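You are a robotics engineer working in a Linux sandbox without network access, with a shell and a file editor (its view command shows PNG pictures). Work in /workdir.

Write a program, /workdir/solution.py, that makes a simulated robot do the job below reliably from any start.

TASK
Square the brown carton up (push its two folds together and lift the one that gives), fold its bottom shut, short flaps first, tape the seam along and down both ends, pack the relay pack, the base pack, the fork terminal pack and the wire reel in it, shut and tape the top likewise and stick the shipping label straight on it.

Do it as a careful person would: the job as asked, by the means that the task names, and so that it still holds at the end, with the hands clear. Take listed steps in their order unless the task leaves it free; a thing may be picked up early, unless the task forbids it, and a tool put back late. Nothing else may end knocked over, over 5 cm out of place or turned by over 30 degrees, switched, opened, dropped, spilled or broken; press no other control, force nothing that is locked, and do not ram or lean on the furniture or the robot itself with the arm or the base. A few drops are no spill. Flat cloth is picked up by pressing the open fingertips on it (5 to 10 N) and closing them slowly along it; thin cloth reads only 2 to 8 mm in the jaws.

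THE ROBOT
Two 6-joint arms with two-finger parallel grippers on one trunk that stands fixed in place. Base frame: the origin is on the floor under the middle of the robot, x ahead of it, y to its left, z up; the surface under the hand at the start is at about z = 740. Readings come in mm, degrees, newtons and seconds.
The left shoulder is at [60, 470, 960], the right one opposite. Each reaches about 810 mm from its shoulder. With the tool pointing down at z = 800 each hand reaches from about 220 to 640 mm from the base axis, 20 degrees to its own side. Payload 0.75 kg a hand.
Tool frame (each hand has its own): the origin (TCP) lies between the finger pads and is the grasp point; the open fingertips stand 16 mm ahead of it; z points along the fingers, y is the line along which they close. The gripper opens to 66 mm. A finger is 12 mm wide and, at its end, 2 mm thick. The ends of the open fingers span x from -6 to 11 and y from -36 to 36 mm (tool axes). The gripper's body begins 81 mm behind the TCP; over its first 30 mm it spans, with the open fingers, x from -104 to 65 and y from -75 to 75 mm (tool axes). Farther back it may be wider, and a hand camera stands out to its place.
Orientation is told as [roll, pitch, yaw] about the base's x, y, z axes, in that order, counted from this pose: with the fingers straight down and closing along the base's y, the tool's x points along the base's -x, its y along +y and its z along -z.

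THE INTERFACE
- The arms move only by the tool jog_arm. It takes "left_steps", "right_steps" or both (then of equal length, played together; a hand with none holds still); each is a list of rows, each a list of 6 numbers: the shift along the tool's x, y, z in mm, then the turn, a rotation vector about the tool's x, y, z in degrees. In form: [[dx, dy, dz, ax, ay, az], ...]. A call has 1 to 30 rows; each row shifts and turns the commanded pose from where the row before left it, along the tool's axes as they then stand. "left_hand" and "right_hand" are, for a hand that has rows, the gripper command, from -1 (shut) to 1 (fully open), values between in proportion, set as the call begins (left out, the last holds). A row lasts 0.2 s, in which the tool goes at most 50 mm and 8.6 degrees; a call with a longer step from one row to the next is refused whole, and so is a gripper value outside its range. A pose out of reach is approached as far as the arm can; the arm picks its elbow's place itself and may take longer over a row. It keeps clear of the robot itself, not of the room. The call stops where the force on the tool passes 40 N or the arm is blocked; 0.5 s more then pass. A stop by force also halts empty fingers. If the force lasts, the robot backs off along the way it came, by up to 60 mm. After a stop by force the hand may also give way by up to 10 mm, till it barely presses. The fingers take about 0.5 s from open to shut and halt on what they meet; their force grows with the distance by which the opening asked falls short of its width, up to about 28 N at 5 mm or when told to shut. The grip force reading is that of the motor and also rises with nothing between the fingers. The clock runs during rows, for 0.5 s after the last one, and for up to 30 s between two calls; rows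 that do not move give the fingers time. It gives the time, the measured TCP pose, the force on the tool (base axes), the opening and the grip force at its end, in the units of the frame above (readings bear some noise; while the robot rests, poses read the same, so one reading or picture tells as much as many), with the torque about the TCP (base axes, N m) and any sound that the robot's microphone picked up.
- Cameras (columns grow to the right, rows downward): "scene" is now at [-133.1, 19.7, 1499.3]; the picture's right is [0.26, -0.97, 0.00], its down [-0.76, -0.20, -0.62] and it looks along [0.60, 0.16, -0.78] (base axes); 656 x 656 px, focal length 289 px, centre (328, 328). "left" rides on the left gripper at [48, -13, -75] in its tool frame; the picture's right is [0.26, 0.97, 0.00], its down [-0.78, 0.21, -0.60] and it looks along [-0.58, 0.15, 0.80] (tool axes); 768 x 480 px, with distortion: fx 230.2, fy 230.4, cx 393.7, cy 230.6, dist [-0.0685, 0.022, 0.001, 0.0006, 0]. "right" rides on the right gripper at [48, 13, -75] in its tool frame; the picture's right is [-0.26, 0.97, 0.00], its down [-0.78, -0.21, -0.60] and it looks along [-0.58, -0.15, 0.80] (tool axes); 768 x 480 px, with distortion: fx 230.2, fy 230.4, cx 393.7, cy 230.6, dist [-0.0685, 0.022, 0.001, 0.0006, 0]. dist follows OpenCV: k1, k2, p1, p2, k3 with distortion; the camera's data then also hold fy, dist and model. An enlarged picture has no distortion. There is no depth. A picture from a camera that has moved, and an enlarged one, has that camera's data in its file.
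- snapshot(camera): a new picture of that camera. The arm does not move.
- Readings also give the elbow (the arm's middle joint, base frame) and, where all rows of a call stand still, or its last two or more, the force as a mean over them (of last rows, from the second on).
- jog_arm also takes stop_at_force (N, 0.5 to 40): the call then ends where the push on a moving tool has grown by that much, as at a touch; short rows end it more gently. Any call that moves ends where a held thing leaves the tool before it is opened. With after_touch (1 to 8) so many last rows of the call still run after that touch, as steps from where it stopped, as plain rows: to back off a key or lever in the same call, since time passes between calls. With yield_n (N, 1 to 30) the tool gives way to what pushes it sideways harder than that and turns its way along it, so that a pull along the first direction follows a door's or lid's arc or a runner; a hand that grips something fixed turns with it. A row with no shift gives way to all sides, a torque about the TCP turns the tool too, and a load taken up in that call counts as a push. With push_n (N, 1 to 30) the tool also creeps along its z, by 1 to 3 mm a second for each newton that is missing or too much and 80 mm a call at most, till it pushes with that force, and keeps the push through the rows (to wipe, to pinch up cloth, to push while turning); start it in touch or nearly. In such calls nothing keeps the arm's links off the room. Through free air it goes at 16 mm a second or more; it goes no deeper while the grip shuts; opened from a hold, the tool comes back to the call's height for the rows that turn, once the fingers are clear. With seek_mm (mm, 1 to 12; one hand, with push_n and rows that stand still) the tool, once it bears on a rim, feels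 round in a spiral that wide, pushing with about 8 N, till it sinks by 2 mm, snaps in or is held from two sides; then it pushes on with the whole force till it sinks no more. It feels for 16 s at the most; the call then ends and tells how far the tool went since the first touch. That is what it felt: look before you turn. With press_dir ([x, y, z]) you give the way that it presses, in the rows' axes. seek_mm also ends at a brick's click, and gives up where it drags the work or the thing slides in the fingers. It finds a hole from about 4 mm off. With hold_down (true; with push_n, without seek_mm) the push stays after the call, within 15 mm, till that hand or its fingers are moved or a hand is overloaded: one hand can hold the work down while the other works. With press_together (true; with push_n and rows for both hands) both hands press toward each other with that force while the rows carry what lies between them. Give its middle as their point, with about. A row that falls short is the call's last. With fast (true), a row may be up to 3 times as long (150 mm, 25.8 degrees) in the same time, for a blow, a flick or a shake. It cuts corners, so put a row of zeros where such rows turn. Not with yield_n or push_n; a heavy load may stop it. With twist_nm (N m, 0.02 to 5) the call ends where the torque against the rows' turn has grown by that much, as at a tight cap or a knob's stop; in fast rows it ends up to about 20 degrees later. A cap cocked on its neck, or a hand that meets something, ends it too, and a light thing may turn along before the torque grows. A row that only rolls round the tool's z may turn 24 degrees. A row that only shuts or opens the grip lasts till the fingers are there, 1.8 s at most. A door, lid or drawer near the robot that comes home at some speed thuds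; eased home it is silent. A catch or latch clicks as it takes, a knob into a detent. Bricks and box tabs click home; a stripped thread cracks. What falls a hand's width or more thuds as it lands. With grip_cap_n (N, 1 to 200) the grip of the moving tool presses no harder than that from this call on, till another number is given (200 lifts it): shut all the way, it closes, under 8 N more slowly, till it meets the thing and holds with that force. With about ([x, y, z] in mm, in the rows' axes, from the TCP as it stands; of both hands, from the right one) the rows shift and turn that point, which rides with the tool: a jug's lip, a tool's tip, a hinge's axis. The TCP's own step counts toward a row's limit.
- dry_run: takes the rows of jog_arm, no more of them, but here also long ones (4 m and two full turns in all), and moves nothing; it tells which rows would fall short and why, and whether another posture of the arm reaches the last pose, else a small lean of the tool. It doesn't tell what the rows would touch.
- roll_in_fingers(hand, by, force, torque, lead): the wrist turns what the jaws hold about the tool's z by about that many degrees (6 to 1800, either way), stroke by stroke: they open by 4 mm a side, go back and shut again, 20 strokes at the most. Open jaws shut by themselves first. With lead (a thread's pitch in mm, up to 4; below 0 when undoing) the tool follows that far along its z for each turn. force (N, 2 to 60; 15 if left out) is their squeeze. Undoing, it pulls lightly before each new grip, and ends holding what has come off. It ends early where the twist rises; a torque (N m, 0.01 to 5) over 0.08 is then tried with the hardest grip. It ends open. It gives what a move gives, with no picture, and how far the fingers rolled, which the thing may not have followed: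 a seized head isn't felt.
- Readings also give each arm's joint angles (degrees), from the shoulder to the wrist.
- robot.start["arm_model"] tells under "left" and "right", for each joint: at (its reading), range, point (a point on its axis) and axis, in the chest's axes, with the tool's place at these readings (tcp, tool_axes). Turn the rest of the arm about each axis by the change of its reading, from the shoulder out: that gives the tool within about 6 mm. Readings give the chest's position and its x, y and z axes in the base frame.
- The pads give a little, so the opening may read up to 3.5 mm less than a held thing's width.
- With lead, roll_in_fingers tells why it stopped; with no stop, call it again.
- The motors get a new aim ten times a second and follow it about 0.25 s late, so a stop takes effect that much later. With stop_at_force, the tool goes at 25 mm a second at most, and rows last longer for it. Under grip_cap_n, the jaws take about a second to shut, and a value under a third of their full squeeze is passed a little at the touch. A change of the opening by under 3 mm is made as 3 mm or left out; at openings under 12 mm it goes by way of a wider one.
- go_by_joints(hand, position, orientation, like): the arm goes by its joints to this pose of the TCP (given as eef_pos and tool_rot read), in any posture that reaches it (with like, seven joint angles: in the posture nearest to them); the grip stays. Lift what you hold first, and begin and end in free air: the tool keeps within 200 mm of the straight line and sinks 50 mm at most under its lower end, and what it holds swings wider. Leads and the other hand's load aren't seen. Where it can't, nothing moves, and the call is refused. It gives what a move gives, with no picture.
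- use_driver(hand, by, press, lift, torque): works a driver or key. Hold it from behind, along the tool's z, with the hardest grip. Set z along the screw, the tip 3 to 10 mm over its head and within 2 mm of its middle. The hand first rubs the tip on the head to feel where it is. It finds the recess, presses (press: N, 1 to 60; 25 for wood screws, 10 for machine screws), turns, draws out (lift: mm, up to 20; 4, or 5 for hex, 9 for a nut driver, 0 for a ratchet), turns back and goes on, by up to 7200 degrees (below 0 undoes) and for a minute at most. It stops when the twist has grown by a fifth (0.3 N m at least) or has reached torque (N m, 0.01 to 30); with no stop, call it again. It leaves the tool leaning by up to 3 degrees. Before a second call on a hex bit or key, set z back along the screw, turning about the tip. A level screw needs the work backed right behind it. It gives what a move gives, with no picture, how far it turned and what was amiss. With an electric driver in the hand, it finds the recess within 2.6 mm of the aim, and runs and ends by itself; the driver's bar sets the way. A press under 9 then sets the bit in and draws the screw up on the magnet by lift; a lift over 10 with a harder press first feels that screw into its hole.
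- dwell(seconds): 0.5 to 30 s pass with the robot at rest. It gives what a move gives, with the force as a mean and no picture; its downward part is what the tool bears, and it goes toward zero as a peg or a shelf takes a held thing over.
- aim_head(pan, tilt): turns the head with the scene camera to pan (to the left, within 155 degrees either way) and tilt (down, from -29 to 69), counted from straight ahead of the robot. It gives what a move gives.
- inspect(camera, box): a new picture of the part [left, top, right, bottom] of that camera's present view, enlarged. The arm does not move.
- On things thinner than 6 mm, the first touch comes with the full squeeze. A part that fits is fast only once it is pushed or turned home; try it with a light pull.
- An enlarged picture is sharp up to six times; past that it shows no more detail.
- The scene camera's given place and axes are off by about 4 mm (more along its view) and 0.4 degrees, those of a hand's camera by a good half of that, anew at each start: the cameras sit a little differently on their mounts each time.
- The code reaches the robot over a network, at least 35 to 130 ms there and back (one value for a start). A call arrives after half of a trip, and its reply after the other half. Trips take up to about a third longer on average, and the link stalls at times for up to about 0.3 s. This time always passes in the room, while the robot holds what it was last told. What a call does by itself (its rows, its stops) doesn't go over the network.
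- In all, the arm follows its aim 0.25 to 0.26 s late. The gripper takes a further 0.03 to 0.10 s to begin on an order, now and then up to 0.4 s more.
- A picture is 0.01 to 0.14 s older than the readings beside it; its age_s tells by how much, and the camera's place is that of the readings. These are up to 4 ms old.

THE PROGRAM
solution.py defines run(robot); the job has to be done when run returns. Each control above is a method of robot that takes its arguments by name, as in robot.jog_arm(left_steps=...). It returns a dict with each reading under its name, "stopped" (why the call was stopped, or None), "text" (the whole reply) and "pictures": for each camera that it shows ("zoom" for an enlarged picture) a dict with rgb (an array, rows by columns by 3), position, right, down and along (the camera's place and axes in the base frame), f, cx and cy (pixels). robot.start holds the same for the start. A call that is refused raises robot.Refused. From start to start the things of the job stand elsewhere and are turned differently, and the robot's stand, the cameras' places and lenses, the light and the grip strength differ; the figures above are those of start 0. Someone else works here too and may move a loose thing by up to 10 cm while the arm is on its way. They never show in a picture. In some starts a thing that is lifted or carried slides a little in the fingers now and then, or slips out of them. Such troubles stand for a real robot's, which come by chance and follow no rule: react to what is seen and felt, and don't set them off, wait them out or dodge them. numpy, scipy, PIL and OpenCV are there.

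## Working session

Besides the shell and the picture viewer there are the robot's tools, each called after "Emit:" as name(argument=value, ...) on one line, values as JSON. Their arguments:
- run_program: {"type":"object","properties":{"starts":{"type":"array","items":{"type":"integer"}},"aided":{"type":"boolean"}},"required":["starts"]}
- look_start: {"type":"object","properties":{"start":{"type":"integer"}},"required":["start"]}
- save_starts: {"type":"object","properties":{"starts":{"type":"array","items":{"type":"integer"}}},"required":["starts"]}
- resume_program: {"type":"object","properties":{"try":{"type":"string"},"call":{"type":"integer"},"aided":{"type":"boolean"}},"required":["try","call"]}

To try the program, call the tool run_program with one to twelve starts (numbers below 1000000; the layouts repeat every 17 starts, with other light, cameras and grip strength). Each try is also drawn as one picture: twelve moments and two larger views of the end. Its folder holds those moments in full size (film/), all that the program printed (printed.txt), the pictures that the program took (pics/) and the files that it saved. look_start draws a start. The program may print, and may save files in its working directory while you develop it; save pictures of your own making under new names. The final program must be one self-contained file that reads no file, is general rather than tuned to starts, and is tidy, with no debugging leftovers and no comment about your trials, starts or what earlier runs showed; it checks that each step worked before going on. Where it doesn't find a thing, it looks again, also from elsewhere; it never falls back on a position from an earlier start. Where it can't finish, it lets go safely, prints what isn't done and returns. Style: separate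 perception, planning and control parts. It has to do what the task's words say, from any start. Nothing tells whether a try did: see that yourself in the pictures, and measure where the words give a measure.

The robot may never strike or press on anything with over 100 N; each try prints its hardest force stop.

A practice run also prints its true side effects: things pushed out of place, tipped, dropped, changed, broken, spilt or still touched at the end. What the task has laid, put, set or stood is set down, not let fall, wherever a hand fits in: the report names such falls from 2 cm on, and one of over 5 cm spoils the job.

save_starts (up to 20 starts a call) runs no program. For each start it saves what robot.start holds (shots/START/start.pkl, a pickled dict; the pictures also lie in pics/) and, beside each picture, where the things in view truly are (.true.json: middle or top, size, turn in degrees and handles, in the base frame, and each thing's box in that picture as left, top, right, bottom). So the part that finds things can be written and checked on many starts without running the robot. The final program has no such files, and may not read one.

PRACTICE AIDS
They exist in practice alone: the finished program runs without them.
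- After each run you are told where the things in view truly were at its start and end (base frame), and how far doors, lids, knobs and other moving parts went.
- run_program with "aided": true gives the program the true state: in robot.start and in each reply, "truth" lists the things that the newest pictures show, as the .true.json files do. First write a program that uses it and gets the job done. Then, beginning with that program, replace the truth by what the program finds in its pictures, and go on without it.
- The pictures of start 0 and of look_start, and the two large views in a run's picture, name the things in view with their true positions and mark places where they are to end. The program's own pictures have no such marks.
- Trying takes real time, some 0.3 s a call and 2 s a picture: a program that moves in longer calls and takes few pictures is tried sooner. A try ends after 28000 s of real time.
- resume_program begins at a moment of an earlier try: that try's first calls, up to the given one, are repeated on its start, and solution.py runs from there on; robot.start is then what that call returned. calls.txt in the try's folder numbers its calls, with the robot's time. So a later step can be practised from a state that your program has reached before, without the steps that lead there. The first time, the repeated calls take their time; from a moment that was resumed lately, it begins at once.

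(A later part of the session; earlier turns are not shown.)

```bash
cd /workdir; cat dev/h.py; cat dev/tp.py; cat dev/l.sh; cat dev/ed.py
```

```text
"""dev harness: go(robot, until, resume=(run,stage))"""
import sys,pickle,time,glob,traceback,os;sys.path.insert(0,'/workdir/dev')
import sol
from sol import *
from PIL import Image
np.set_printoptions(precision=1,suppress=True,linewidth=200)
class Spy:
    def __init__(s,robot,n=0):
        s.robot=robot;s.start=robot.start;s.Refused=robot.Refused;s.n=n;s.truth={};s.log=open('log.txt','w');s.job=None;s.clock=0
    def note(s,*a): print(*a,file=s.log,flush=True)
    def where(s):
        f=sys._getframe();o=[]
        while f:
            if isinstance(f.f_locals.get('self'),Job) and f.f_code.co_name!='persist': o.append(f'{f.f_code.co_name}:{f.f_lineno}')
            f=f.f_back
        return o[0] if o else ''
    def carton(s,all=False):
        o=[]
        for k,t in s.truth.items():
            if k.startswith('brown carton') and (all or t['n']==s.n):
                if 'now' in t:
                    if abs(t['now'])>.9 and 'right wall' not in k and 'back wall' not in k: o.append(''.join(w[0] if w!='back' else 'k' for w in k.split()[2:4])+f"={t['now']:.0f}")
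                    elif 'back wall' in k: o.append(f"kw={180-t['now']:.0f}")
                elif 'centre' in t: o.append(f"C{np.int32(t['centre'])} y{t['yaw']:.0f} t{t['tilt']}")
        return ' '.join(sorted(o))
    def roller(s,P):
        t=s.truth.get('red tape gun');c=[v for k,v in s.truth.items() if k=='brown carton']
        if not t or t['n']!=s.n or not c: return ''
        G=P@inverse(s.job.hold);d=np.array(t['handles'][0])-t['centre'];R=Rotation.align_vectors([d/length(d),G[:3,2]],[np.array([-93.5,-16.2,0])/94.9,Z],weights=[100,1])[0].as_matrix()
        T=make_pose(t['centre'],R);rim=s.job.carton.rim;c=c[0];W=shift(*c['centre'])@rz(yaw_of(rim)+wrap(c['yaw']-yaw_of(rim),180))
        rim=min((W@shift(0,k*76.5,50.7) for k in (1,-1)),key=lambda r:length(r[:3,3]-rim[:3,3]));L=inverse(rim)@T
        return f" TRUE{np.int32(np.round(place(L,ROLLER)))} d{step_between(G,T)[5]:.0f} lean{math.degrees(math.asin(L[2,2])):.0f}/{math.degrees(math.asin(L[0,2])):.0f}"
    def __getattr__(s,name):
        def f(**k):
            try: r=getattr(s.robot,name)(**k)
            except s.Refused as e: s.note('REFUSED',name,s.where(),str(e)[:200]);raise
            s.n+=1;s.clock=r.get('clock',s.clock)
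            for t in r.get('truth') or []: s.truth[t['name']]=dict(t,n=s.n)
            ex=[l[:200] for l in r['text'].split('\n') if not l.startswith(('left_','right_','chest','head p','clock','stops so far','left joints','right joints'))]
            o=''
            if name=='jog_arm' and s.job:
                for h in SIDE:
                    if h+'_steps' in k:
                        P=hand_pose(h,np.delete(r[h+'_joint angles'],2)+s.job.robot.arms[h].offset);o+=f" {h[0]}{np.int32(np.round(P[:3,3]-TABLE*Z))} o{r[h+'_opening']:.0f} F{np.int32(r[h+'_wrist_force'])}"
                        if s.job.robot.arms[h].contact.any(): o+=f" rol{np.int32(np.round(place(inverse(s.job.carton.rim)@P,s.job.robot.arms[h].contact)))} q{np.int32(r[h+'_joint angles'][4:])}"+s.roller(P)
            if name=='inspect': ex=[]
            if name!='go_by_joints' or ex: s.note(s.n,f't{s.clock:.0f}',name[:4],s.where(),o,s.carton() if name!='inspect' else '',*ex)
            return r
        return f
def patch(spy):
    look=Robot.look
    def mylook(self,name,points):
        v=look(self,name,points);os.makedirs('v',exist_ok=True);Image.fromarray(v.rgb).save(f'v/{spy.n:04d}.png')
        pickle.dump((dict(f=v.focal,cx=v.centre[0]+.5,cy=v.centre[1]+.5),v.camera,v.cast,dict(spy.truth),{h:a.joints for h,a in self.arms.items()}),open(f'v/{spy.n:04d}.pkl','wb'));return v
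    Robot.look=mylook
    req=sol.require
    def myreq(fit,what,*a,**k): spy.note('   fit',what,fit.values if len(fit.values)<14 else fit.values[21:],f'{fit.seen:.2f} {fit.agreement:.2f}');return req(fit,what,*a,**k)
    sol.require=myreq
def save(job,spy,tag):
    job.robot.link=None
    for v in job.robot.lenses.values(): v.__dict__.pop('colours',None)
    pickle.dump((job,spy.n,spy.truth,tag),open(f'ck_{spy.n}.pkl','wb'));job.robot.link=spy;spy.note('== checkpoint',spy.n,tag)
def begin(robot,resume=None):
    if resume:
        job,n,truth,tag=pickle.load(open(glob.glob(f'/workdir/runs/{resume[0]}*/ck_{resume[1]}.pkl')[0],'rb'));spy=Spy(robot,n);spy.truth=truth;job.robot.link=spy
        class L: start=pickle.load(open('/workdir/shots/0/start.pkl','rb'))
        J=Job(L)
        for a,b in ((job,J),(job.robot,J.robot),(job.eyes,J.eyes),*((job.robot.arms[h],J.robot.arms[h]) for h in SIDE)):
            for k,v in b.__dict__.items(): a.__dict__.setdefault(k,v)
    else: spy=Spy(robot);job=Job(spy);tag=0
    spy.job=job;patch(spy);return job,spy,tag
class Halt(Exception): pass
def go(robot,until=99,resume=None,setbacks=99,prep=None,attempts=None):
    t0=time.time();job,spy,first=begin(robot,resume);left=[setbacks];marks=[]
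    if prep: prep(job,spy)
    try:
        for i,(name,step,n) in enumerate(job.steps()):
            if not first<=i<=until: continue
            marks.append(f'{i}:')
            def wrapped():
                save(job,spy,i);marks[-1]+=f'{spy.n},'
                try: return step()
                except Setback as e:
                    tb=[f'{f.name}:{f.lineno}' for f in traceback.extract_tb(e.__traceback__)[1:4]]
                    print('setback',spy.n,e,*tb);spy.note('SETBACK',e);left[0]-=1
                    if left[0]<0: raise Halt
                    raise
            job.persist(wrapped,attempts or n);save(job,spy,i+1)
        if until==99: job.back_off()
        print('DONE')
    except (Halt,Setback) as e: print('GAVE UP',name,e)
    finally: print(*marks,'end',spy.n,f'{time.time()-t0:.0f}s')
    return job,spy
def fine(rows):
    """split jog calls into short ones for closer logging"""
    def prep(job,spy):
        orig=spy.robot
        class R:
            Refused=orig.Refused
            def __getattr__(s,n): return getattr(orig,n)
        call=Robot.call
        def mycall(self,tool,**k):
            keys=[x for x in k if x.endswith('_steps')]
            if tool!='jog_arm': return call(self,tool,**k)
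            H=''
            for i in range(0,len(k[keys[0]]),rows):
                r=call(self,tool,**{**k,**{x:k[x][i:i+rows] for x in keys}});h=''.join(l+'\n' for l in r['text'].splitlines() if l.startswith('heard'));r=dict(stopped=r['stopped'],text=H+r['text']);H+=h
                if r['stopped']:
                    import re
                    r=dict(r,stopped=re.sub(r'row (\d+)',lambda m:f'row {int(m[1])+i}',r['stopped']));break
            return r
        Robot.call=mycall
    return prep
def gun_looks(job,spy):
    """log what the scene camera makes of the held gun after each call of a stroke"""
    for name in ('settle','move'):
        def wrap_(orig):
            def f(self,*a,**k):
                r=orig(self,*a,**k)
                if sys._getframe(1).f_code.co_name=='roll' and (orig.__name__=='settle' or len(a[0].get('left',''))==3):
                    try: H=job.seen_hold();P=self.arms['right'].pose;spy.note('   SEEN',np.round(place(inverse(job.carton.rim)@P@inverse(H),ROLLER)),spy.roller(P))
                    except Setback: pass
                return r
            return f
        setattr(Robot,name,wrap_(getattr(Robot,name)))
def auto(robot,cands):
    """which of the (run, call) checkpoints this resumed robot is at"""
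    def d(c):
        job=pickle.load(open(glob.glob(f'/workdir/runs/{c[0]}*/ck_{c[1]}.pkl')[0],'rb'))[0]
        t=[float(l.split()[1]) for l in open(glob.glob(f'/workdir/runs/{c[0]}*/calls.txt')[0]) if l.split()[0]==str(c[1])][0]
        return abs(t-robot.start.get('clock',t))+sum(length(a.read_joints-np.delete(robot.start[h+'_joint angles'],2)) for h,a in job.robot.arms.items() if h+'_joint angles' in robot.start)
    return min(cands,key=d)
"""tape summary per taping: est/true y and z at stroke ends"""
import sys,re,glob
for f in sorted(glob.glob(f'/workdir/runs/{sys.argv[1]}*/log.txt')):
    runs=[];last=None
    for l in open(f):
        if 'take_gun' in l and (not runs or runs[-1]): runs.append([])
        m=re.search(r' (roll|run_tape):(\d+).*rol\[([^]]*)\].*TRUE\[([^]]*)\] d(\S+) lean(\S+)',l)
        if m:
            e,t=[list(map(int,x.split())) for x in m.group(3,4)];h=''.join(w[0] for w in re.findall('rip|snap|thud',l))
            if runs[-1] and runs[-1][-1][0]==m[2]: h=runs[-1].pop()[5]+h
            runs[-1].append((m[2],e,t,m[5],m[6],h,m[1]))
    for r in runs:
        if not r: continue
        L=sorted({int(x[0]) for x in r if x[6]=='roll'})[-3:];r=[x for x in r if int(x[0]) in L]
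        print(f.split('/')[-2][-3:],' | '.join(f"{t[0]},{t[2]} y{e[1]}/{t[1]} d{d} {ln.split('/')[1]}° {h}".strip() for _,e,t,d,ln,h,_ in r))
#!/bin/bash
# l.sh [run] [from-call] [to-call]
d=$(ls -d /workdir/runs/${1#-}* | tail -1); awk -v a=${2:-0} -v b=${3:-99999} '{if($1+0>0)n=$1+0} n>=a && n<=b' $d/log.txt | grep -v '^== ' | grep -v ' insp ' | sed -E "s/ (kw|lw|lb|rb|fb|kb)=(89|90|91)//g; s/ [a-z]{2}=-?[12]\b//g" | cut -c1-190
def sub(f,a,b,n=1):
    import glob
    f=glob.glob(f'/workdir/src/{f}*')[0];s=open(f).read();assert s.count(a)>=1,(f,a);assert n==0 or s.count(a)==n,(f,a,s.count(a));open(f,'w').write(s.replace(a,b))
def put(f,name,text):
    """replace a top-level def or a method"""
    import glob,re
    f=glob.glob(f'/workdir/src/{f}*')[0];s=open(f).read();m=re.search(rf'^( *)def {name}\(',s,re.M);assert m,name;ind=len(m[1])
    L=s[m.start():].split('\n');k=1
    while k<len(L) and (not L[k].strip() or len(L[k])-len(L[k].lstrip())>ind): k+=1
    while not L[k-1].strip(): k-=1
    open(f,'w').write(s[:m.start()]+text.strip('\n')+'\n'+'\n'.join(L[k:]))
def add(f,text,method=False):
    import glob
    f=glob.glob(f'/workdir/src/{f}*')[0];s=open(f).read().rstrip('\n');open(f,'w').write(s+('\n\n' if method else '\n\n\n')+text.strip('\n')+'\n\n\n')
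```

```bash
cd /workdir; bash dev/l.sh 118_start205 269 330
```

```text
   fit carton [332.3 -62.5 -17.5  87.6  90.1  91.3  90.   88.3] 0.77 0.99
   fit tape gun [ 472.2 -500.4   13.2] 0.86 0.92
272 t618 jog_ take_gun:2227  r[ 429 -526   73] o55 F[-2  0  0] C[ 308 -138  866] y-18 t90 kw=88 lw=88
   fit tape gun [ 472.2 -500.2   13.2] 0.76 0.91
274 t621 jog_ take_gun:2232  r[ 428 -525    4] o55 F[-4  1  0] C[ 308 -138  866] y-18 t90 kw=88 lw=88
275 t622 jog_ take_gun:2232  r[ 428 -525    0] o55 F[-1  1 -1] C[ 308 -138  866] y-18 t90 kw=88 lw=88
276 t624 jog_ take_gun:2232  r[ 431 -526   -1] o55 F[0 1 0] C[ 308 -138  866] y-18 t90 kw=88 lw=88
277 t625 jog_ take_gun:2232  r[ 431 -526   -2] o55 F[-7  2  8] C[ 308 -138  866] y-18 t90 kw=88 lw=88
278 t627 jog_ take_gun:2233  r[ 430 -525    9] o55 F[ 0  0 -1] C[ 308 -138  866] y-18 t90 kw=88 lw=88
279 t631 jog_ take_gun:2235  r[ 430 -526    9] o22 F[2 0 0] C[ 308 -139  866] y-18 t90 kw=88 lw=88
280 t635 jog_ take_gun:2237  r[ 431 -526  121] o22 F[ 6  0 -7] rol[ 395 -357 -126] q[  4  47 -28] TRUE[ 394 -353 -141] d0 lean58/26 C[ 308 -139  866] y-18 t90 kw=88 lw=88
281 t636 jog_ take_gun:2238  r[ 431 -526  121] o22 F[ 4 -1 -7] rol[ 395 -357 -125] q[  4  47 -28] TRUE[ 395 -353 -140] d0 lean59/26 C[ 308 -139  866] y-18 t90 kw=88 lw=88
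282 t638 jog_ take_gun:2241  r[ 431 -526  200] o22 F[ 2 -1 -6] rol[ 395 -357  -47] q[  3  62 -26] TRUE[ 394 -354  -61] d0 lean59/26 C[ 308 -139  866] y-18 t90 kw=88 lw=88
283 t645 jog_ show_gun:2257  r[ 299 -239  380] o22 F[ 1  0 -7] rol[  17 -199   20] q[ 39  52 114] TRUE[  25 -181   14] d1 lean-3/1 C[ 308 -139  866] y-18 t90 kw=88 lw=88
284 t647 jog_ show_gun:2257  r[ 304 -242  384] o22 F[ 0  0 -6] rol[ -10 -186   25] q[ 42  51 123] TRUE[   0 -169   20] d1 lean-6/-8 C[ 308 -139  866] y-18 t90 kw=88 lw=88
   fit tape gun in the hand [9.8 0.4 1.6 3.9 5.3 1.2] 0.61 0.90
286 t649 jog_ show_gun:2257  r[ 303 -241  390] o22 F[ 0 -1 -5] rol[ -10 -186   23] q[ 38  60 125] TRUE[  -9 -182   27] d-0 lean-1/-9 C[ 308 -139  866] y-18 t90 kw=88 lw=88
   fit tape gun in the hand [ 0.6  0.8  0.  -0.   0.  -0.3] 0.61 0.90
288 t651 jog_ run_tape:2271  r[ 302 -234  438] o22 F[-3 -1 -8] rol[ -10 -186   70] q[ 41  74 120] TRUE[  -9 -180   75] d1 lean-2/1 C[ 308 -139  866] y-18 t90 kw=88 lw=88
289 t654 jog_ run_tape:2272  r[ 499 -104  415] o22 F[-4 -2 -7] rol[139  -1  48] q[ 38  71 127] TRUE[145 -51  64] d2 lean15/-3 C[ 308 -139  866] y-18 t90 kw=88 lw=88
290 t658 jog_ roll:2293  r[ 499 -104  327] o22 F[-3 -2 -6] rol[139  -1 -40] q[ 44  57 114] TRUE[144 -51 -24] d1 lean15/-3 C[ 308 -139  866] y-18 t90 kw=88 lw=88
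291 t659 jog_ roll:2294  r[ 500 -103  324] o22 F[ 2  0 -2] rol[140  -2 -43] q[ 43  57 115] TRUE[146 -54 -26] d2 lean16/-3 C[ 308 -139  866] y-18 t90 kw=88 lw=88
292 t661 jog_ roll:2297  l[282 -55 184] o51 F[-2  2 12] r[477 -93 323] o23 F[10  1 -2] rol[107   0 -43] q[ 44  57 116] TRUE[128 -48 -31] d6 lean15/-3 C[ 308 -139  866] y-18 t90 kw=87 lw=87
293 t664 jog_ roll:2299  r[455 -82 366] o24 F[ 3  0 -4] rol[80  4  0] q[ 41  61 123] TRUE[118 -41  10] d11 lean14/-3 C[ 307 -139  866] y-18 t90 kw=87 lw=87
294 t668 jog_ roll:2301  l[282 -55 184] o50 F[-1  0 12] r[ 490 -101  405] o22 F[-2 -3 -6] rol[130  -3  38] q[ 37  68 126] TRUE[131 -24  45] d-0 lean6/-1 C[ 307 -139  866] y-18 t90 kw=87 lw=8
295 t670 jog_ show_gun:2257  r[481 -87 417] o22 F[-10  -4 -11] rol[120   1  49] q[ 42  81 122] TRUE[126 -20  58] d0 lean7/11 C[ 307 -139  866] y-18 t90 kw=87 lw=87
   fit tape gun in the hand [-2.1  1.4  2.4 -2.9 -8.  -0.2] 0.83 0.95
297 t676 jog_ run_tape:2276  r[299 -13 347] o22 F[ 0 -6 -7] rol[102  23  46] q[104 -35  19] TRUE[103   0  51] d-1 lean3/-6 C[ 307 -139  866] y-18 t90 kw=87 lw=87
298 t678 jog_ roll:2293  r[299 -13 348] o22 F[-1 -5 -7] rol[102  24  47] q[104 -35  19] TRUE[102   0  50] d-1 lean3/-6 C[ 307 -139  866] y-18 t90 kw=87 lw=87
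299 t679 jog_ roll:2294  r[299 -13 346] o22 F[ 1  0 -4] rol[99 24 42] q[104 -35  21] TRUE[99  0 46] d-1 lean3/-6 C[ 307 -139  866] y-18 t90 kw=87 lw=87
300 t680 jog_ roll:2294  r[299 -14 344] o22 F[ 1  0 -3] rol[100  21  41] q[105 -35  20] TRUE[99 -4 44] d-1 lean4/-7 C[ 307 -139  866] y-18 t90 kw=87 lw=87
301 t683 jog_ roll:2297  l[281 -55 184] o49 F[ 0  0 13] r[293  -8 315] o22 F[1 6 1] rol[87 28  5] q[ 97 -33  31] TRUE[91 -1 16] d2 lean3/-8 C[ 308 -139  866] y-18 t90 kw=87 lw=87
302 t686 jog_ roll:2299  r[268  -3 306] o22 F[ 2  0 -3] rol[60 19 -5] q[ 99 -39  33] TRUE[ 66 -14   9] d3 lean4/-11 C[ 308 -138  866] y-18 t90 kw=87 lw=87 rb=94
SETBACK no tape was laid on the seam
303 t687 jog_ back_off:1954  r[265   3 333] o22 F[ 0  0 -8] rol[63 27 31] q[102 -40  25] TRUE[64 -7 39] d0 lean4/-9 C[ 308 -138  866] y-18 t90 kw=87 lw=87 rb=94
304 t693 jog_ back_off:1954  r[ 418 -528  199] o22 F[-4  1 -6] rol[ 382 -358  -70] q[  3  61 -27] TRUE[ 387 -335  -78] d-1 lean55/30 C[ 312 -147  866] y-21 t90 fb=-41 kw=92 lw=92
305 t695 jog_ back_off:1954  r[ 421 -528  121] o22 F[ 0  0 -3] rol[ 385 -357 -146] q[  4  46 -29] TRUE[ 392 -333 -154] d-1 lean56/29 C[ 312 -147  866] y-21 t90 fb=-41 kw=92 lw=92
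306 t699 jog_ back_off:1954  r[ 423 -529   14] o22 F[ 0  0 -2] rol[ 388 -358 -251] q[  7  26 -32] TRUE[ 418 -316 -161] d3 lean80/7 C[ 312 -147  866] y-21 t90 fb=-41 kw=92 lw=92
307 t701 jog_ back_off:1954  r[ 423 -529   13] o22 F[0 1 6] C[ 312 -147  866] y-21 t90 fb=-41 kw=92 lw=92
308 t703 jog_ back_off:1954  r[ 423 -529   13] o56 F[0 0 0] C[ 312 -147  866] y-21 t90 fb=-41 kw=92 lw=92
309 t705 jog_ back_off:1954  r[ 411 -531   54] o56 F[0 0 0] C[ 312 -147  866] y-21 t90 fb=-41 kw=92 lw=92
310 t706 jog_ back_off:1954  l[282 -55 185] o65 F[-1  0 10] C[ 311 -144  867] y-20 t90 fb=-41 kw=92 lw=92
311 t710 jog_ back_off:1954  l[284 -36 311] o66 F[ 0  0 -1] C[ 308 -131  866] y-21 t90 fb=-41 kb=53 kw=92 lw=92 rb=86
314 t715 jog_ back_off:1954  r[ 413 -531   54] o66 F[1 0 0] C[ 308 -131  866] y-21 t90 fb=-41
315 t719 jog_ back_off:1954  r[ 407 -534  280] o66 F[ 0  0 -1] C[ 308 -131  866] y-21 t90 fb=-41
   fit carton [331.4 -55.7 -21.2  91.7  90.1  53.4  90.  -40.3] 0.91 1.00
   fit carton [331.4 -55.8 -21.2  91.7  90.1  53.3  90.  -40.3] 0.90 1.00
322 t730 jog_ fold_long_flaps:2182  l[371  44 177] o66 F[ 1  0 -1] r[ 278 -192  177] o66 F[-2  0  2] C[ 308 -131  866] y-21 t90 fb=-41 kb=53 kw=92 lw=92 rb=86
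323 t737 jog_ fold_long_flaps:2183  l[366  41 199] o66 F[ 0  0 -5] r[ 314 -105  162] o66 F[-2 -5  4] C[ 310 -129  866] y-21 t90 kb=53 kt=3
324 t739 jog_ fold_long_flaps:2183  l[369  39 237] o66 F[ 0  0 -2] r[ 314 -105  161] o66 F[2 4 5] C[ 310 -129  866] y-21 t90 kb=53
325 t758 dwel fold_long_flaps:2185  C[ 310 -129  866] y-21 t90 kb=53
326 t760 jog_ fold_long_flaps:2186  l[325 -18 263] o66 F[1 0 0] r[ 314 -105  162] o66 F[1 0 4] C[ 310 -129  866] y-21 t90 kb=53
   fit carton [334.8 -53.9 -21.2  90.8  90.   52.9  90.   90. ] 0.64 1.00
328 t762 jog_ fold_long_flaps:2191  l[297 -10 254] o50 F[ 2 -3 -1] C[ 310 -129  866] y-21 t90 kb=53
329 t766 jog_ fold_long_flaps:2193  l[281 -44 186] o50 F[-2  4 14] C[ 309 -130  866] y-21 t90
330 t769 jog_ fold_long_flaps:2194  r[ 316 -101  275] o66 F[1 3 0] C[ 309 -130  866] y-21 t90
```

```bash
cd /workdir; bash dev/l.sh 118_start220 506 640
```

```text
   fit carton [328.  -80.2 -18.7  90.6  90.   88.6  90.   89.8] 0.56 0.93
   fit tape gun [ 428.4 -542.4   17.9] 0.86 0.96
509 t1168 jog_ take_gun:2227  r[ 389 -571   72] o55 F[ 0 -1  0] C[ 304 -154  792] y161 t90 ft=90 kt=89 lt=91 rt=91
   fit tape gun [ 428.4 -542.3   17.9] 0.83 0.95
511 t1171 jog_ take_gun:2232  r[ 388 -571    4] o55 F[-1  0 -2] C[ 304 -154  792] y161 t90 ft=90 kt=89 lt=91 rt=91
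512 t1173 jog_ take_gun:2232  r[ 387 -572    1] o55 F[0 0 0] C[ 304 -154  792] y161 t90 ft=90 kt=89 lt=91 rt=91
513 t1174 jog_ take_gun:2232  r[ 389 -572   -1] o55 F[-4  2  1] C[ 304 -154  792] y161 t90 ft=90 kt=89 lt=91 rt=91
514 t1175 jog_ take_gun:2232  r[ 389 -572   -1] o55 F[-5  0 18] C[ 304 -154  792] y161 t90 ft=90 kt=89 lt=91 rt=91
515 t1177 jog_ take_gun:2233  r[ 389 -572   10] o55 F[ 3 -1 -2] C[ 304 -154  792] y161 t90 ft=90 kt=89 lt=91 rt=91
516 t1181 jog_ take_gun:2235  r[ 389 -572   10] o22 F[0 1 0] C[ 304 -154  792] y161 t90 ft=90 kt=89 lt=91 rt=91
517 t1186 jog_ take_gun:2237  r[ 390 -572  120] o22 F[ 8 -3 -7] rol[ 372 -373  -52] q[  8  48 -42] TRUE[ 365 -373  -67] d0 lean58/25 C[ 304 -154  792] y161 t90 ft=90 kt=89 lt=91 rt=91
518 t1187 jog_ take_gun:2238  r[ 390 -571  121] o22 F[ 4  0 -5] rol[ 371 -372  -52] q[  8  48 -42] TRUE[ 364 -371  -67] d1 lean58/25 C[ 304 -154  792] y161 t90 ft=90 kt=89 lt=91 rt=91
519 t1189 jog_ take_gun:2241  r[ 390 -571  200] o22 F[ 3 -1 -5] rol[ 371 -372   27] q[  7  64 -40] TRUE[ 364 -371   14] d1 lean58/24 C[ 304 -154  792] y161 t90 ft=90 kt=89 lt=91 rt=91
520 t1196 jog_ show_gun:2257  r[ 275 -257  369] o22 F[-4 -1 -9] rol[  47 -213   88] q[ 38  55 101] TRUE[  47 -195   85] d1 lean2/10 C[ 304 -155  792] y161 t90 ft=90 kt=89 lt=91 rt=91
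521 t1198 jog_ show_gun:2257  r[ 296 -261  383] o22 F[-1  1 -4] rol[  -9 -187   98] q[ 44  54 125] TRUE[  -4 -171   95] d1 lean-5/-10 C[ 304 -155  792] y161 t90 ft=90 kt=89 lt=91 rt=91
   fit tape gun in the hand [ 5.7  0.7 -0.4  3.1  4.6  0.8] 0.60 0.87
523 t1200 jog_ run_tape:2271  r[ 295 -254  360] o22 F[ 2  0 -2] rol[  -9 -186   71] q[ 49  66 109] TRUE[ -11 -181   74] d0 lean-1/0 C[ 304 -155  792] y161 t90 ft=90 kt=89 lt=91 rt=91
524 t1203 jog_ run_tape:2272  r[ 494 -127  336] o22 F[-1  0 -6] rol[139  -2  47] q[ 47  58 115] TRUE[135   2  43] d-0 lean-1/0 C[ 304 -155  792] y161 t90 ft=90 kt=89 lt=91 rt=91
525 t1206 jog_ roll:2293  r[ 496 -126  247] o22 F[ 3  2 -2] rol[140   0 -42] q[ 56  48 100] TRUE[137   3 -46] d-1 lean-1/0 C[ 304 -155  792] y161 t90 ft=90 kt=89 lt=91 rt=91
526 t1208 jog_ roll:2294  r[ 494 -126  248] o22 F[ 3  1 -3] rol[139  -1 -41] q[ 56  48 100] TRUE[138   3 -46] d0 lean-1/0 C[ 304 -155  792] y161 t90 ft=90 kt=89 lt=91 rt=91
527 t1209 jog_ roll:2294  r[ 494 -128  244] o22 F[ 3  1 -2] rol[139  -5 -45] q[ 55  48 100] TRUE[137  -3 -50] d-0 lean-0/0 C[ 304 -155  792] y161 t90 ft=90 kt=89 lt=91 rt=91
528 t1211 jog_ roll:2297  l[277 -72 113] o51 F[-9 12 18] r[ 474 -124  244] o22 F[ 9 -1 -3] rol[113  -6 -44] q[ 57  46 101] TRUE[128  -1 -51] d5 lean-1/-0 C[ 304 -155  792] y161 t90 ft=90 kt=
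529 t1214 jog_ roll:2299  r[ 467 -117  281] o23 F[12  1 -3] rol[103  -3  -6] q[ 52  50 109] TRUE[127   1 -15] d7 lean-1/-0 C[ 304 -155  792] y161 t90 ft=90 kt=89 lt=91 rt=91 heard: snap, rip
530 t1217 jog_ roll:2301  l[277 -72 112] o50 F[-3  6 18] r[ 486 -125  320] o22 F[ 2  0 -5] rol[130  -5  31] q[ 47  56 113] TRUE[128   2  18] d0 lean-1/1 C[ 304 -155  792] y161 t90 ft=90 kt=8
531 t1219 jog_ show_gun:2257  r[ 476 -111  337] o22 F[ 2  1 -3] rol[120   1  48] q[ 49  67 109] TRUE[117   8  36] d-0 lean-2/12 C[ 304 -155  792] y161 t90 ft=90 kt=89 lt=91 rt=91
   fit tape gun in the hand [18.6 -3.4 -0.7  0.6  1.1 -5.4] 0.66 0.88
533 t1225 jog_ run_tape:2276  r[291 -61 270] o22 F[-1 -2 -5] rol[102  -6  45] q[ 81 -34  52] TRUE[111   3  36] d-0 lean-0/3 C[ 304 -155  792] y161 t90 ft=90 kt=89 lt=91 rt=91
534 t1227 jog_ roll:2293  r[291 -61 270] o22 F[-1 -2 -6] rol[102  -6  45] q[ 81 -34  52] TRUE[112   3  38] d0 lean-0/3 C[ 304 -155  792] y161 t90 ft=90 kt=89 lt=91 rt=91
535 t1228 jog_ roll:2294  r[290 -59 270] o22 F[ 0 -2 -6] rol[99 -4 41] q[ 81 -34  53] TRUE[108   3  32] d-0 lean-1/2 C[ 304 -155  792] y161 t90 ft=90 kt=89 lt=91 rt=91
536 t1230 jog_ roll:2297  l[277 -72 113] o50 F[-3  6 15] r[294 -61 237] o22 F[3 2 2] rol[100  -7   5] q[ 74 -36  65] TRUE[119   2   9] d4 lean-1/1 C[ 304 -155  792] y161 t90 ft=90 kt=90 lt=9
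537 t1233 jog_ roll:2299  r[255 -46 235] o23 F[0 2 1] rol[59 -4  3] q[ 80 -41  63] TRUE[86  9 15] d7 lean-1/3 C[ 304 -155  792] y161 t90 ft=90 kt=90 lt=91 rt=91 heard: rip
538 t1237 jog_ run_tape:2281  l[344 -27 113] o50 F[ 3 -2 10] C[ 304 -155  792] y161 t90 ft=90 kt=90 lt=91 rt=91
539 t1239 jog_ roll:2297  l[344 -27 113] o50 F[ 2 -2 11] r[254 -45 234] o23 F[0 1 2] rol[58 -2  3] q[ 79 -41  64] TRUE[83 12 14] d7 lean-2/3 C[ 304 -155  792] y161 t90 ft=90 kt=90 lt=91 rt=9
540 t1245 jog_ roll:2299  r[101  10 234] o23 F[ 4 -7  2] rol[-105    1    3] q[ 99 -60  56] TRUE[-79  17  15] d7 lean-2/3 C[ 304 -155  792] y161 t90 ft=90 kt=90 lt=91 rt=91 heard: rip, rip, 
541 t1247 jog_ roll:2299  r[100  11 235] o23 F[0 0 3] rol[-106    1    4] q[ 99 -60  56] TRUE[-80  16  14] d7 lean-2/3 C[ 304 -155  792] y161 t90 ft=90 kt=90 lt=91 rt=91
542 t1249 jog_ roll:2293  r[ 48  32 189] o22 F[-1  2 -3] rol[-140    5  -12] q[ 97 -70  55] TRUE[-127   24  -20] d-0 lean-1/5 C[ 304 -155  792] y161 t90 ft=90 kt=90 lt=91 rt=91
543 t1250 jog_ roll:2294  r[ 47  31 188] o22 F[ 0  2 -7] rol[-141    3  -15] q[ 98 -71  56] TRUE[-129   23  -23] d-0 lean-1/5 C[ 304 -155  792] y161 t90 ft=90 kt=90 lt=91 rt=91
544 t1252 jog_ roll:2297  l[328 -31 112] o50 F[ 2 -1 12] r[ 63  25 191] o22 F[-2 -2 -2] rol[-123    2   -9] q[ 96 -70  56] TRUE[-127   21  -23] d-2 lean-1/2 C[ 320 -158  792] y163 t90 ft=90 
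545 t1255 jog_ roll:2299  r[ 63  27 173] o22 F[-2  1  0] rol[-122    8  -26] q[ 93 -70  60] TRUE[-126   21  -38] d-2 lean-2/1 C[ 321 -159  792] y163 t90 ft=90 kt=90 lt=91 rt=91
546 t1260 jog_ roll:2301  l[339 -29 112] o50 F[-3  2 10] r[ 52  27 253] o22 F[ 0  1 -5] rol[-135    1   51] q[101 -72  46] TRUE[-139   22   40] d-1 lean-1/2 C[ 321 -159  792] y163 t90 ft=90 
547 t1262 jog_ run_tape:2284  l[339 -31 182] o50 F[ 3 -3 -1] C[ 321 -159  792] y163 t90 ft=90 kt=90 lt=90 rt=91
550 t1270 jog_ run_tape:2286  r[236 -37 298] o22 F[ 0  2 -5] rol[39 -1 68] q[ 96 -43  42] TRUE[35 12 57] d-1 lean-1/2 C[ 321 -159  792] y163 t90 ft=90 kt=90 lt=90 rt=91 heard: snap
551 t1275 jog_ run_tape:2287  r[ 290 -253  360] o22 F[ 0 -1 -4] rol[ -18 -184   71] q[ 50  66 110] TRUE[ -44 -167   59] d-1 lean-6/-1 C[ 321 -159  792] y163 t90 ft=90 kt=90 lt=90 rt=91
552 t1277 jog_ tape:2217  r[ 292 -254  392] o22 F[-3  0 -7] rol[ -12 -186  103] q[ 47  70 114] TRUE[ -37 -169   90] d-1 lean-5/-1 C[ 321 -159  792] y163 t90 ft=90 kt=90 lt=90 rt=91
553 t1284 jog_ tape:2217  r[ 347 -519  209] o22 F[-7  2 -6] rol[ 319 -357   20] q[ 11  64 -26] TRUE[ 259 -378  -45] d-1 lean39/47 C[ 321 -159  792] y163 t90 ft=90 lt=90
554 t1285 jog_ tape:2217  r[ 375 -568  201] o22 F[ 1  0 -4] rol[ 353 -374   11] q[  7  63 -40] TRUE[ 293 -412  -59] d-2 lean36/41 C[ 321 -159  792] y163 t90
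555 t1287 jog_ tape:2217  r[ 376 -571  124] o22 F[-3  0 -1] rol[ 355 -375  -65] q[  9  47 -43] TRUE[ 334 -385  -80] d-1 lean57/28 C[ 321 -159  792] y163 t90
556 t1291 jog_ tape:2217  r[ 377 -571   16] o22 F[-5  2  0] rol[ 356 -376 -173] q[ 13  26 -49] TRUE[ 358 -367  -86] d2 lean81/7 C[ 321 -159  792] y163 t90
557 t1293 jog_ tape:2217  r[ 378 -571   13] o22 F[0 0 9] C[ 321 -159  792] y163 t90
558 t1294 jog_ tape:2217  r[ 377 -572   11] o56 F[1 0 3] C[ 321 -159  792] y163 t90
559 t1296 jog_ tape:2217  r[ 367 -573   54] o56 F[ 4 -2 -2] C[ 321 -159  792] y163 t90
560 t1298 jog_ tape:2218  r[ 365 -571  152] o56 F[-3  0 -1] C[ 321 -159  792] y163 t90
   fit carton [341.7 -83.3 -16.2  90.7  89.9  87.8  90.   89. ] 0.62 0.81
   fit carton [341.7 -83.3 -16.2  90.6  89.8  87.3  90.   88.5] 0.62 0.82
567 t1307 jog_ fold_long_flaps:2191  l[300 -42 181] o50 F[ 1 -1  0] C[ 321 -159  792] y163 t90 ft=90 kt=90 lt=90 rt=91
568 t1311 jog_ fold_long_flaps:2193  l[290 -80 113] o50 F[ 2 -1 13] C[ 321 -159  792] y163 t90 ft=90 kt=90 lt=90 rt=91
569 t1312 jog_ fold_long_flaps:2194  r[ 336 -509  359] o56 F[1 0 0] C[ 321 -159  792] y163 t90 ft=90 kt=90 lt=90 rt=91
   fit carton [339.5 -83.  -16.2  89.1  90.   82.8  90.   79.3] 0.47 0.98
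571 t1315 jog_ back_off:1954  l[291 -80 113] o66 F[ 1 -1 13] C[ 321 -159  792] y163 t90 ft=90 kt=90 lt=90 rt=91
572 t1319 jog_ back_off:1954  l[296 -59 310] o66 F[ 2 -2  0] C[ 320 -157  792] y163 t90 ft=90 kt=90 lt=90 rt=91
   fit carton [341.4 -82.4 -16.6  90.6  89.8  87.1  90.   88.2] 0.62 0.85
577 t1328 jog_ fold_long_flaps:2191  l[301 -41 181] o50 F[ 4 -3 -1] C[ 320 -157  792] y163 t90 ft=90 kt=90 lt=90 rt=91
578 t1329 jog_ fold_long_flaps:2192  l[301 -40 180] o50 F[ 6 -6 -1] C[ 320 -157  792] y163 t90 ft=90 kt=90 lt=90 rt=91
579 t1330 jog_ fold_long_flaps:2192  l[298 -40 179] o50 F[ 3 -2 -1] C[ 320 -157  792] y163 t90 ft=90 kt=90 lt=90 rt=91
580 t1331 jog_ fold_long_flaps:2192  l[298 -40 179] o50 F[ 1 -1  0] C[ 320 -157  792] y163 t90 ft=90 kt=90 lt=90 rt=91
581 t1332 jog_ fold_long_flaps:2192  l[299 -41 180] o50 F[-3  3  0] C[ 320 -157  792] y163 t90 ft=90 kt=90 lt=90 rt=91
582 t1336 jog_ fold_long_flaps:2193  l[290 -80 113] o50 F[-1  2 11] C[ 320 -157  792] y163 t90 ft=90 kt=90 lt=90 rt=91
583 t1338 jog_ fold_long_flaps:2194  r[ 336 -509  360] o56 F[1 0 0] C[ 320 -157  792] y163 t90 ft=90 kt=90 lt=90 rt=91
   fit carton [340.2 -82.3 -16.6  89.9  90.   82.6  90.   81.4] 0.45 0.98
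   fit tape gun [ 433.7 -537.2   17.8] 0.85 0.94
587 t1342 jog_ take_gun:2227  r[ 394 -566   72] o56 F[ 2  0 -2] C[ 320 -157  792] y163 t90 ft=90 kt=90 lt=90 rt=91
   fit tape gun [ 433.8 -537.2   17.8] 0.82 0.96
589 t1346 jog_ take_gun:2232  r[ 394 -567    5] o56 F[ 3 -2 -3] C[ 320 -157  792] y163 t90 ft=90 kt=90 lt=90 rt=91
590 t1347 jog_ take_gun:2232  r[ 394 -568    2] o56 F[-2  0  0] C[ 320 -157  792] y163 t90 ft=90 kt=90 lt=90 rt=91
591 t1349 jog_ take_gun:2232  r[ 396 -568    0] o55 F[-1  1  4] C[ 320 -157  792] y163 t90 ft=90 kt=90 lt=90 rt=91
592 t1350 jog_ take_gun:2232  r[ 396 -569   -1] o56 F[-8  2 15] C[ 320 -157  792] y163 t90 ft=90 kt=90 lt=90 rt=91
593 t1352 jog_ take_gun:2233  r[ 395 -568   12] o56 F[0 0 0] C[ 320 -157  792] y163 t90 ft=90 kt=90 lt=90 rt=91
594 t1353 jog_ take_gun:2234  r[ 395 -567   10] o56 F[ 0 -1 -2] C[ 320 -157  792] y163 t90 ft=90 kt=90 lt=90 rt=91
595 t1357 jog_ take_gun:2235  r[ 394 -566   10] o22 F[-2  0  0] C[ 320 -157  792] y163 t90 ft=90 kt=90 lt=90 rt=91
596 t1361 jog_ take_gun:2237  r[ 396 -565  121] o22 F[ 0  0 -5] rol[ 349 -381  -51] q[  8  48 -40] TRUE[ 343 -380  -64] d0 lean59/25 C[ 320 -157  792] y163 t90 ft=90 kt=90 lt=90 rt=91
597 t1363 jog_ take_gun:2238  r[ 395 -566  121] o22 F[ 0 -1 -6] rol[ 349 -382  -52] q[  8  48 -40] TRUE[ 343 -379  -64] d1 lean59/25 C[ 320 -157  792] y163 t90 ft=90 kt=90 lt=90 rt=91
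598 t1365 jog_ take_gun:2241  r[ 395 -564  199] o22 F[-3  1 -7] rol[ 348 -379   26] q[  7  63 -39] TRUE[ 341 -377   13] d1 lean58/25 C[ 320 -157  792] y163 t90 ft=90 kt=90 lt=90 rt=91
599 t1371 jog_ show_gun:2257  r[ 301 -258  376] o22 F[-5 -2 -8] rol[  26 -205   90] q[ 43  57 105] TRUE[  28 -174   87] d1 lean-4/4 C[ 320 -157  792] y163 t90 ft=90 kt=90 lt=90 rt=91
600 t1373 jog_ show_gun:2257  r[ 315 -264  382] o22 F[ 0 -3 -5] rol[  -9 -187   98] q[ 47  56 120] TRUE[  -3 -159   94] d1 lean-7/-10 C[ 320 -157  792] y163 t90 ft=90 kt=90 lt=90 rt=91
   fit tape gun in the hand [ 7.5  0.4 -4.7  3.9  7.2  0.5] 0.62 0.89
602 t1375 jog_ show_gun:2257  r[ 311 -269  388] o22 F[-3  0 -7] rol[  -9 -187   97] q[ 40  66 123] TRUE[ -11 -184  100] d-0 lean-1/-11 C[ 320 -157  792] y163 t90 ft=90 kt=90 lt=90 rt=91
   fit tape gun in the hand [-0.3  0.6 -0.   0.   0.   0. ] 0.60 0.89
604 t1378 jog_ run_tape:2271  r[ 311 -260  363] o0 F[ 0  0 -1] rol[ -10 -182   73] q[ 48  71 106] C[ 320 -157  792] y163 t90 ft=90 kt=90 lt=90 rt=91 heard: thud stopped in row 5 (right hand)
SETBACK something slipped from the fingers
605 t1379 jog_ back_off:1954  l[292 -83 118] o66 F[ 0  0 -4] C[ 320 -157  792] y163 t90 ft=90 kt=90 lt=90 rt=91
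606 t1383 jog_ back_off:1954  l[298 -56 321] o66 F[ 1  0 -1] C[ 320 -157  792] y163 t90 ft=90 kt=90 lt=90 rt=91
   fit carton [340.6 -82.1 -16.6  90.   89.9  82.8  90.   81.9] 0.66 0.99
   fit carton [340.8 -82.2 -16.6  90.3  89.9  82.9  90.   82.6] 0.63 0.94
615 t1396 jog_ fold_long_flaps:2191  l[298 -40 180] o50 F[ 0 -2  0] C[ 320 -157  792] y163 t90 ft=90 kt=90 lt=90 rt=91
616 t1400 jog_ fold_long_flaps:2193  l[290 -79 113] o50 F[ 0 -1 13] C[ 320 -157  792] y163 t90 ft=90 kt=90 lt=90 rt=91
617 t1401 jog_ fold_long_flaps:2194  r[ 335 -509  360] o0 F[-2  1 -2] C[ 320 -157  792] y163 t90 ft=90 kt=90 lt=90 rt=91
   fit carton [338.3 -81.8 -16.7  88.3  90.   82.7  90.   77.2] 0.46 0.89
619 t1404 jog_ back_off:1954  l[290 -79 113] o66 F[ 0  0 11] C[ 320 -157  792] y163 t90 ft=90 kt=90 lt=90 rt=91
620 t1408 jog_ back_off:1954  l[295 -56 310] o66 F[0 0 0] C[ 319 -156  792] y163 t90 ft=90 kt=90 lt=90 rt=91
   fit carton [340.7 -80.7 -17.2  90.4  89.9  82.9  90.   82.9] 0.62 0.94
625 t1417 jog_ fold_long_flaps:2191  l[302 -38 180] o50 F[ 3 -3 -3] C[ 319 -156  792] y163 t90 ft=90 kt=90 lt=90 rt=91
626 t1418 jog_ fold_long_flaps:2192  l[299 -39 181] o50 F[ 2 -2 -2] C[ 319 -156  792] y163 t90 ft=90 kt=90 lt=90 rt=91
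627 t1422 jog_ fold_long_flaps:2193  l[287 -79 113] o50 F[ 2 -2 11] C[ 319 -156  792] y163 t90 ft=90 kt=90 lt=90 rt=91
628 t1423 jog_ fold_long_flaps:2194  r[ 335 -509  361] o0 F[-1  0 -1] C[ 319 -156  792] y163 t90 ft=90 kt=90 lt=90 rt=91
   fit carton [337.7 -80.3 -17.2  88.   90.   82.8  90.   76.4] 0.45 0.91
630 t1426 jog_ back_off:1954  l[287 -78 113] o66 F[ 1 -2 12] C[ 319 -156  792] y163 t90 ft=90 kt=90 lt=90 rt=91
631 t1430 jog_ back_off:1954  l[294 -54 311] o66 F[-3  1 -1] C[ 319 -155  792] y162 t90 ft=90 kt=90 lt=90 rt=91
   fit carton [340.6 -80.1 -17.4  90.4  89.8  82.9  90.   83.1] 0.63 0.94
636 t1439 jog_ fold_long_flaps:2191  l[301 -39 181] o50 F[ 4 -4 -1] C[ 319 -155  792] y162 t90 ft=90 kt=90 lt=90 rt=91
637 t1440 jog_ fold_long_flaps:2192  l[298 -38 181] o50 F[ 4 -4  0] C[ 319 -155  792] y162 t90 ft=90 kt=90 lt=90 rt=91
638 t1444 jog_ fold_long_flaps:2193  l[288 -76 112] o50 F[ 3 -1 12] C[ 319 -155  792] y162 t90 ft=90 kt=90 lt=90 rt=91
639 t1445 jog_ fold_long_flaps:2194  r[ 335 -509  361] o0 F[0 0 0] C[ 319 -155  792] y162 t90 ft=90 kt=90 lt=90 rt=91
   fit carton [338.1 -79.8 -17.4  88.5  90.   82.7  90.   77.2] 0.44 0.90
```

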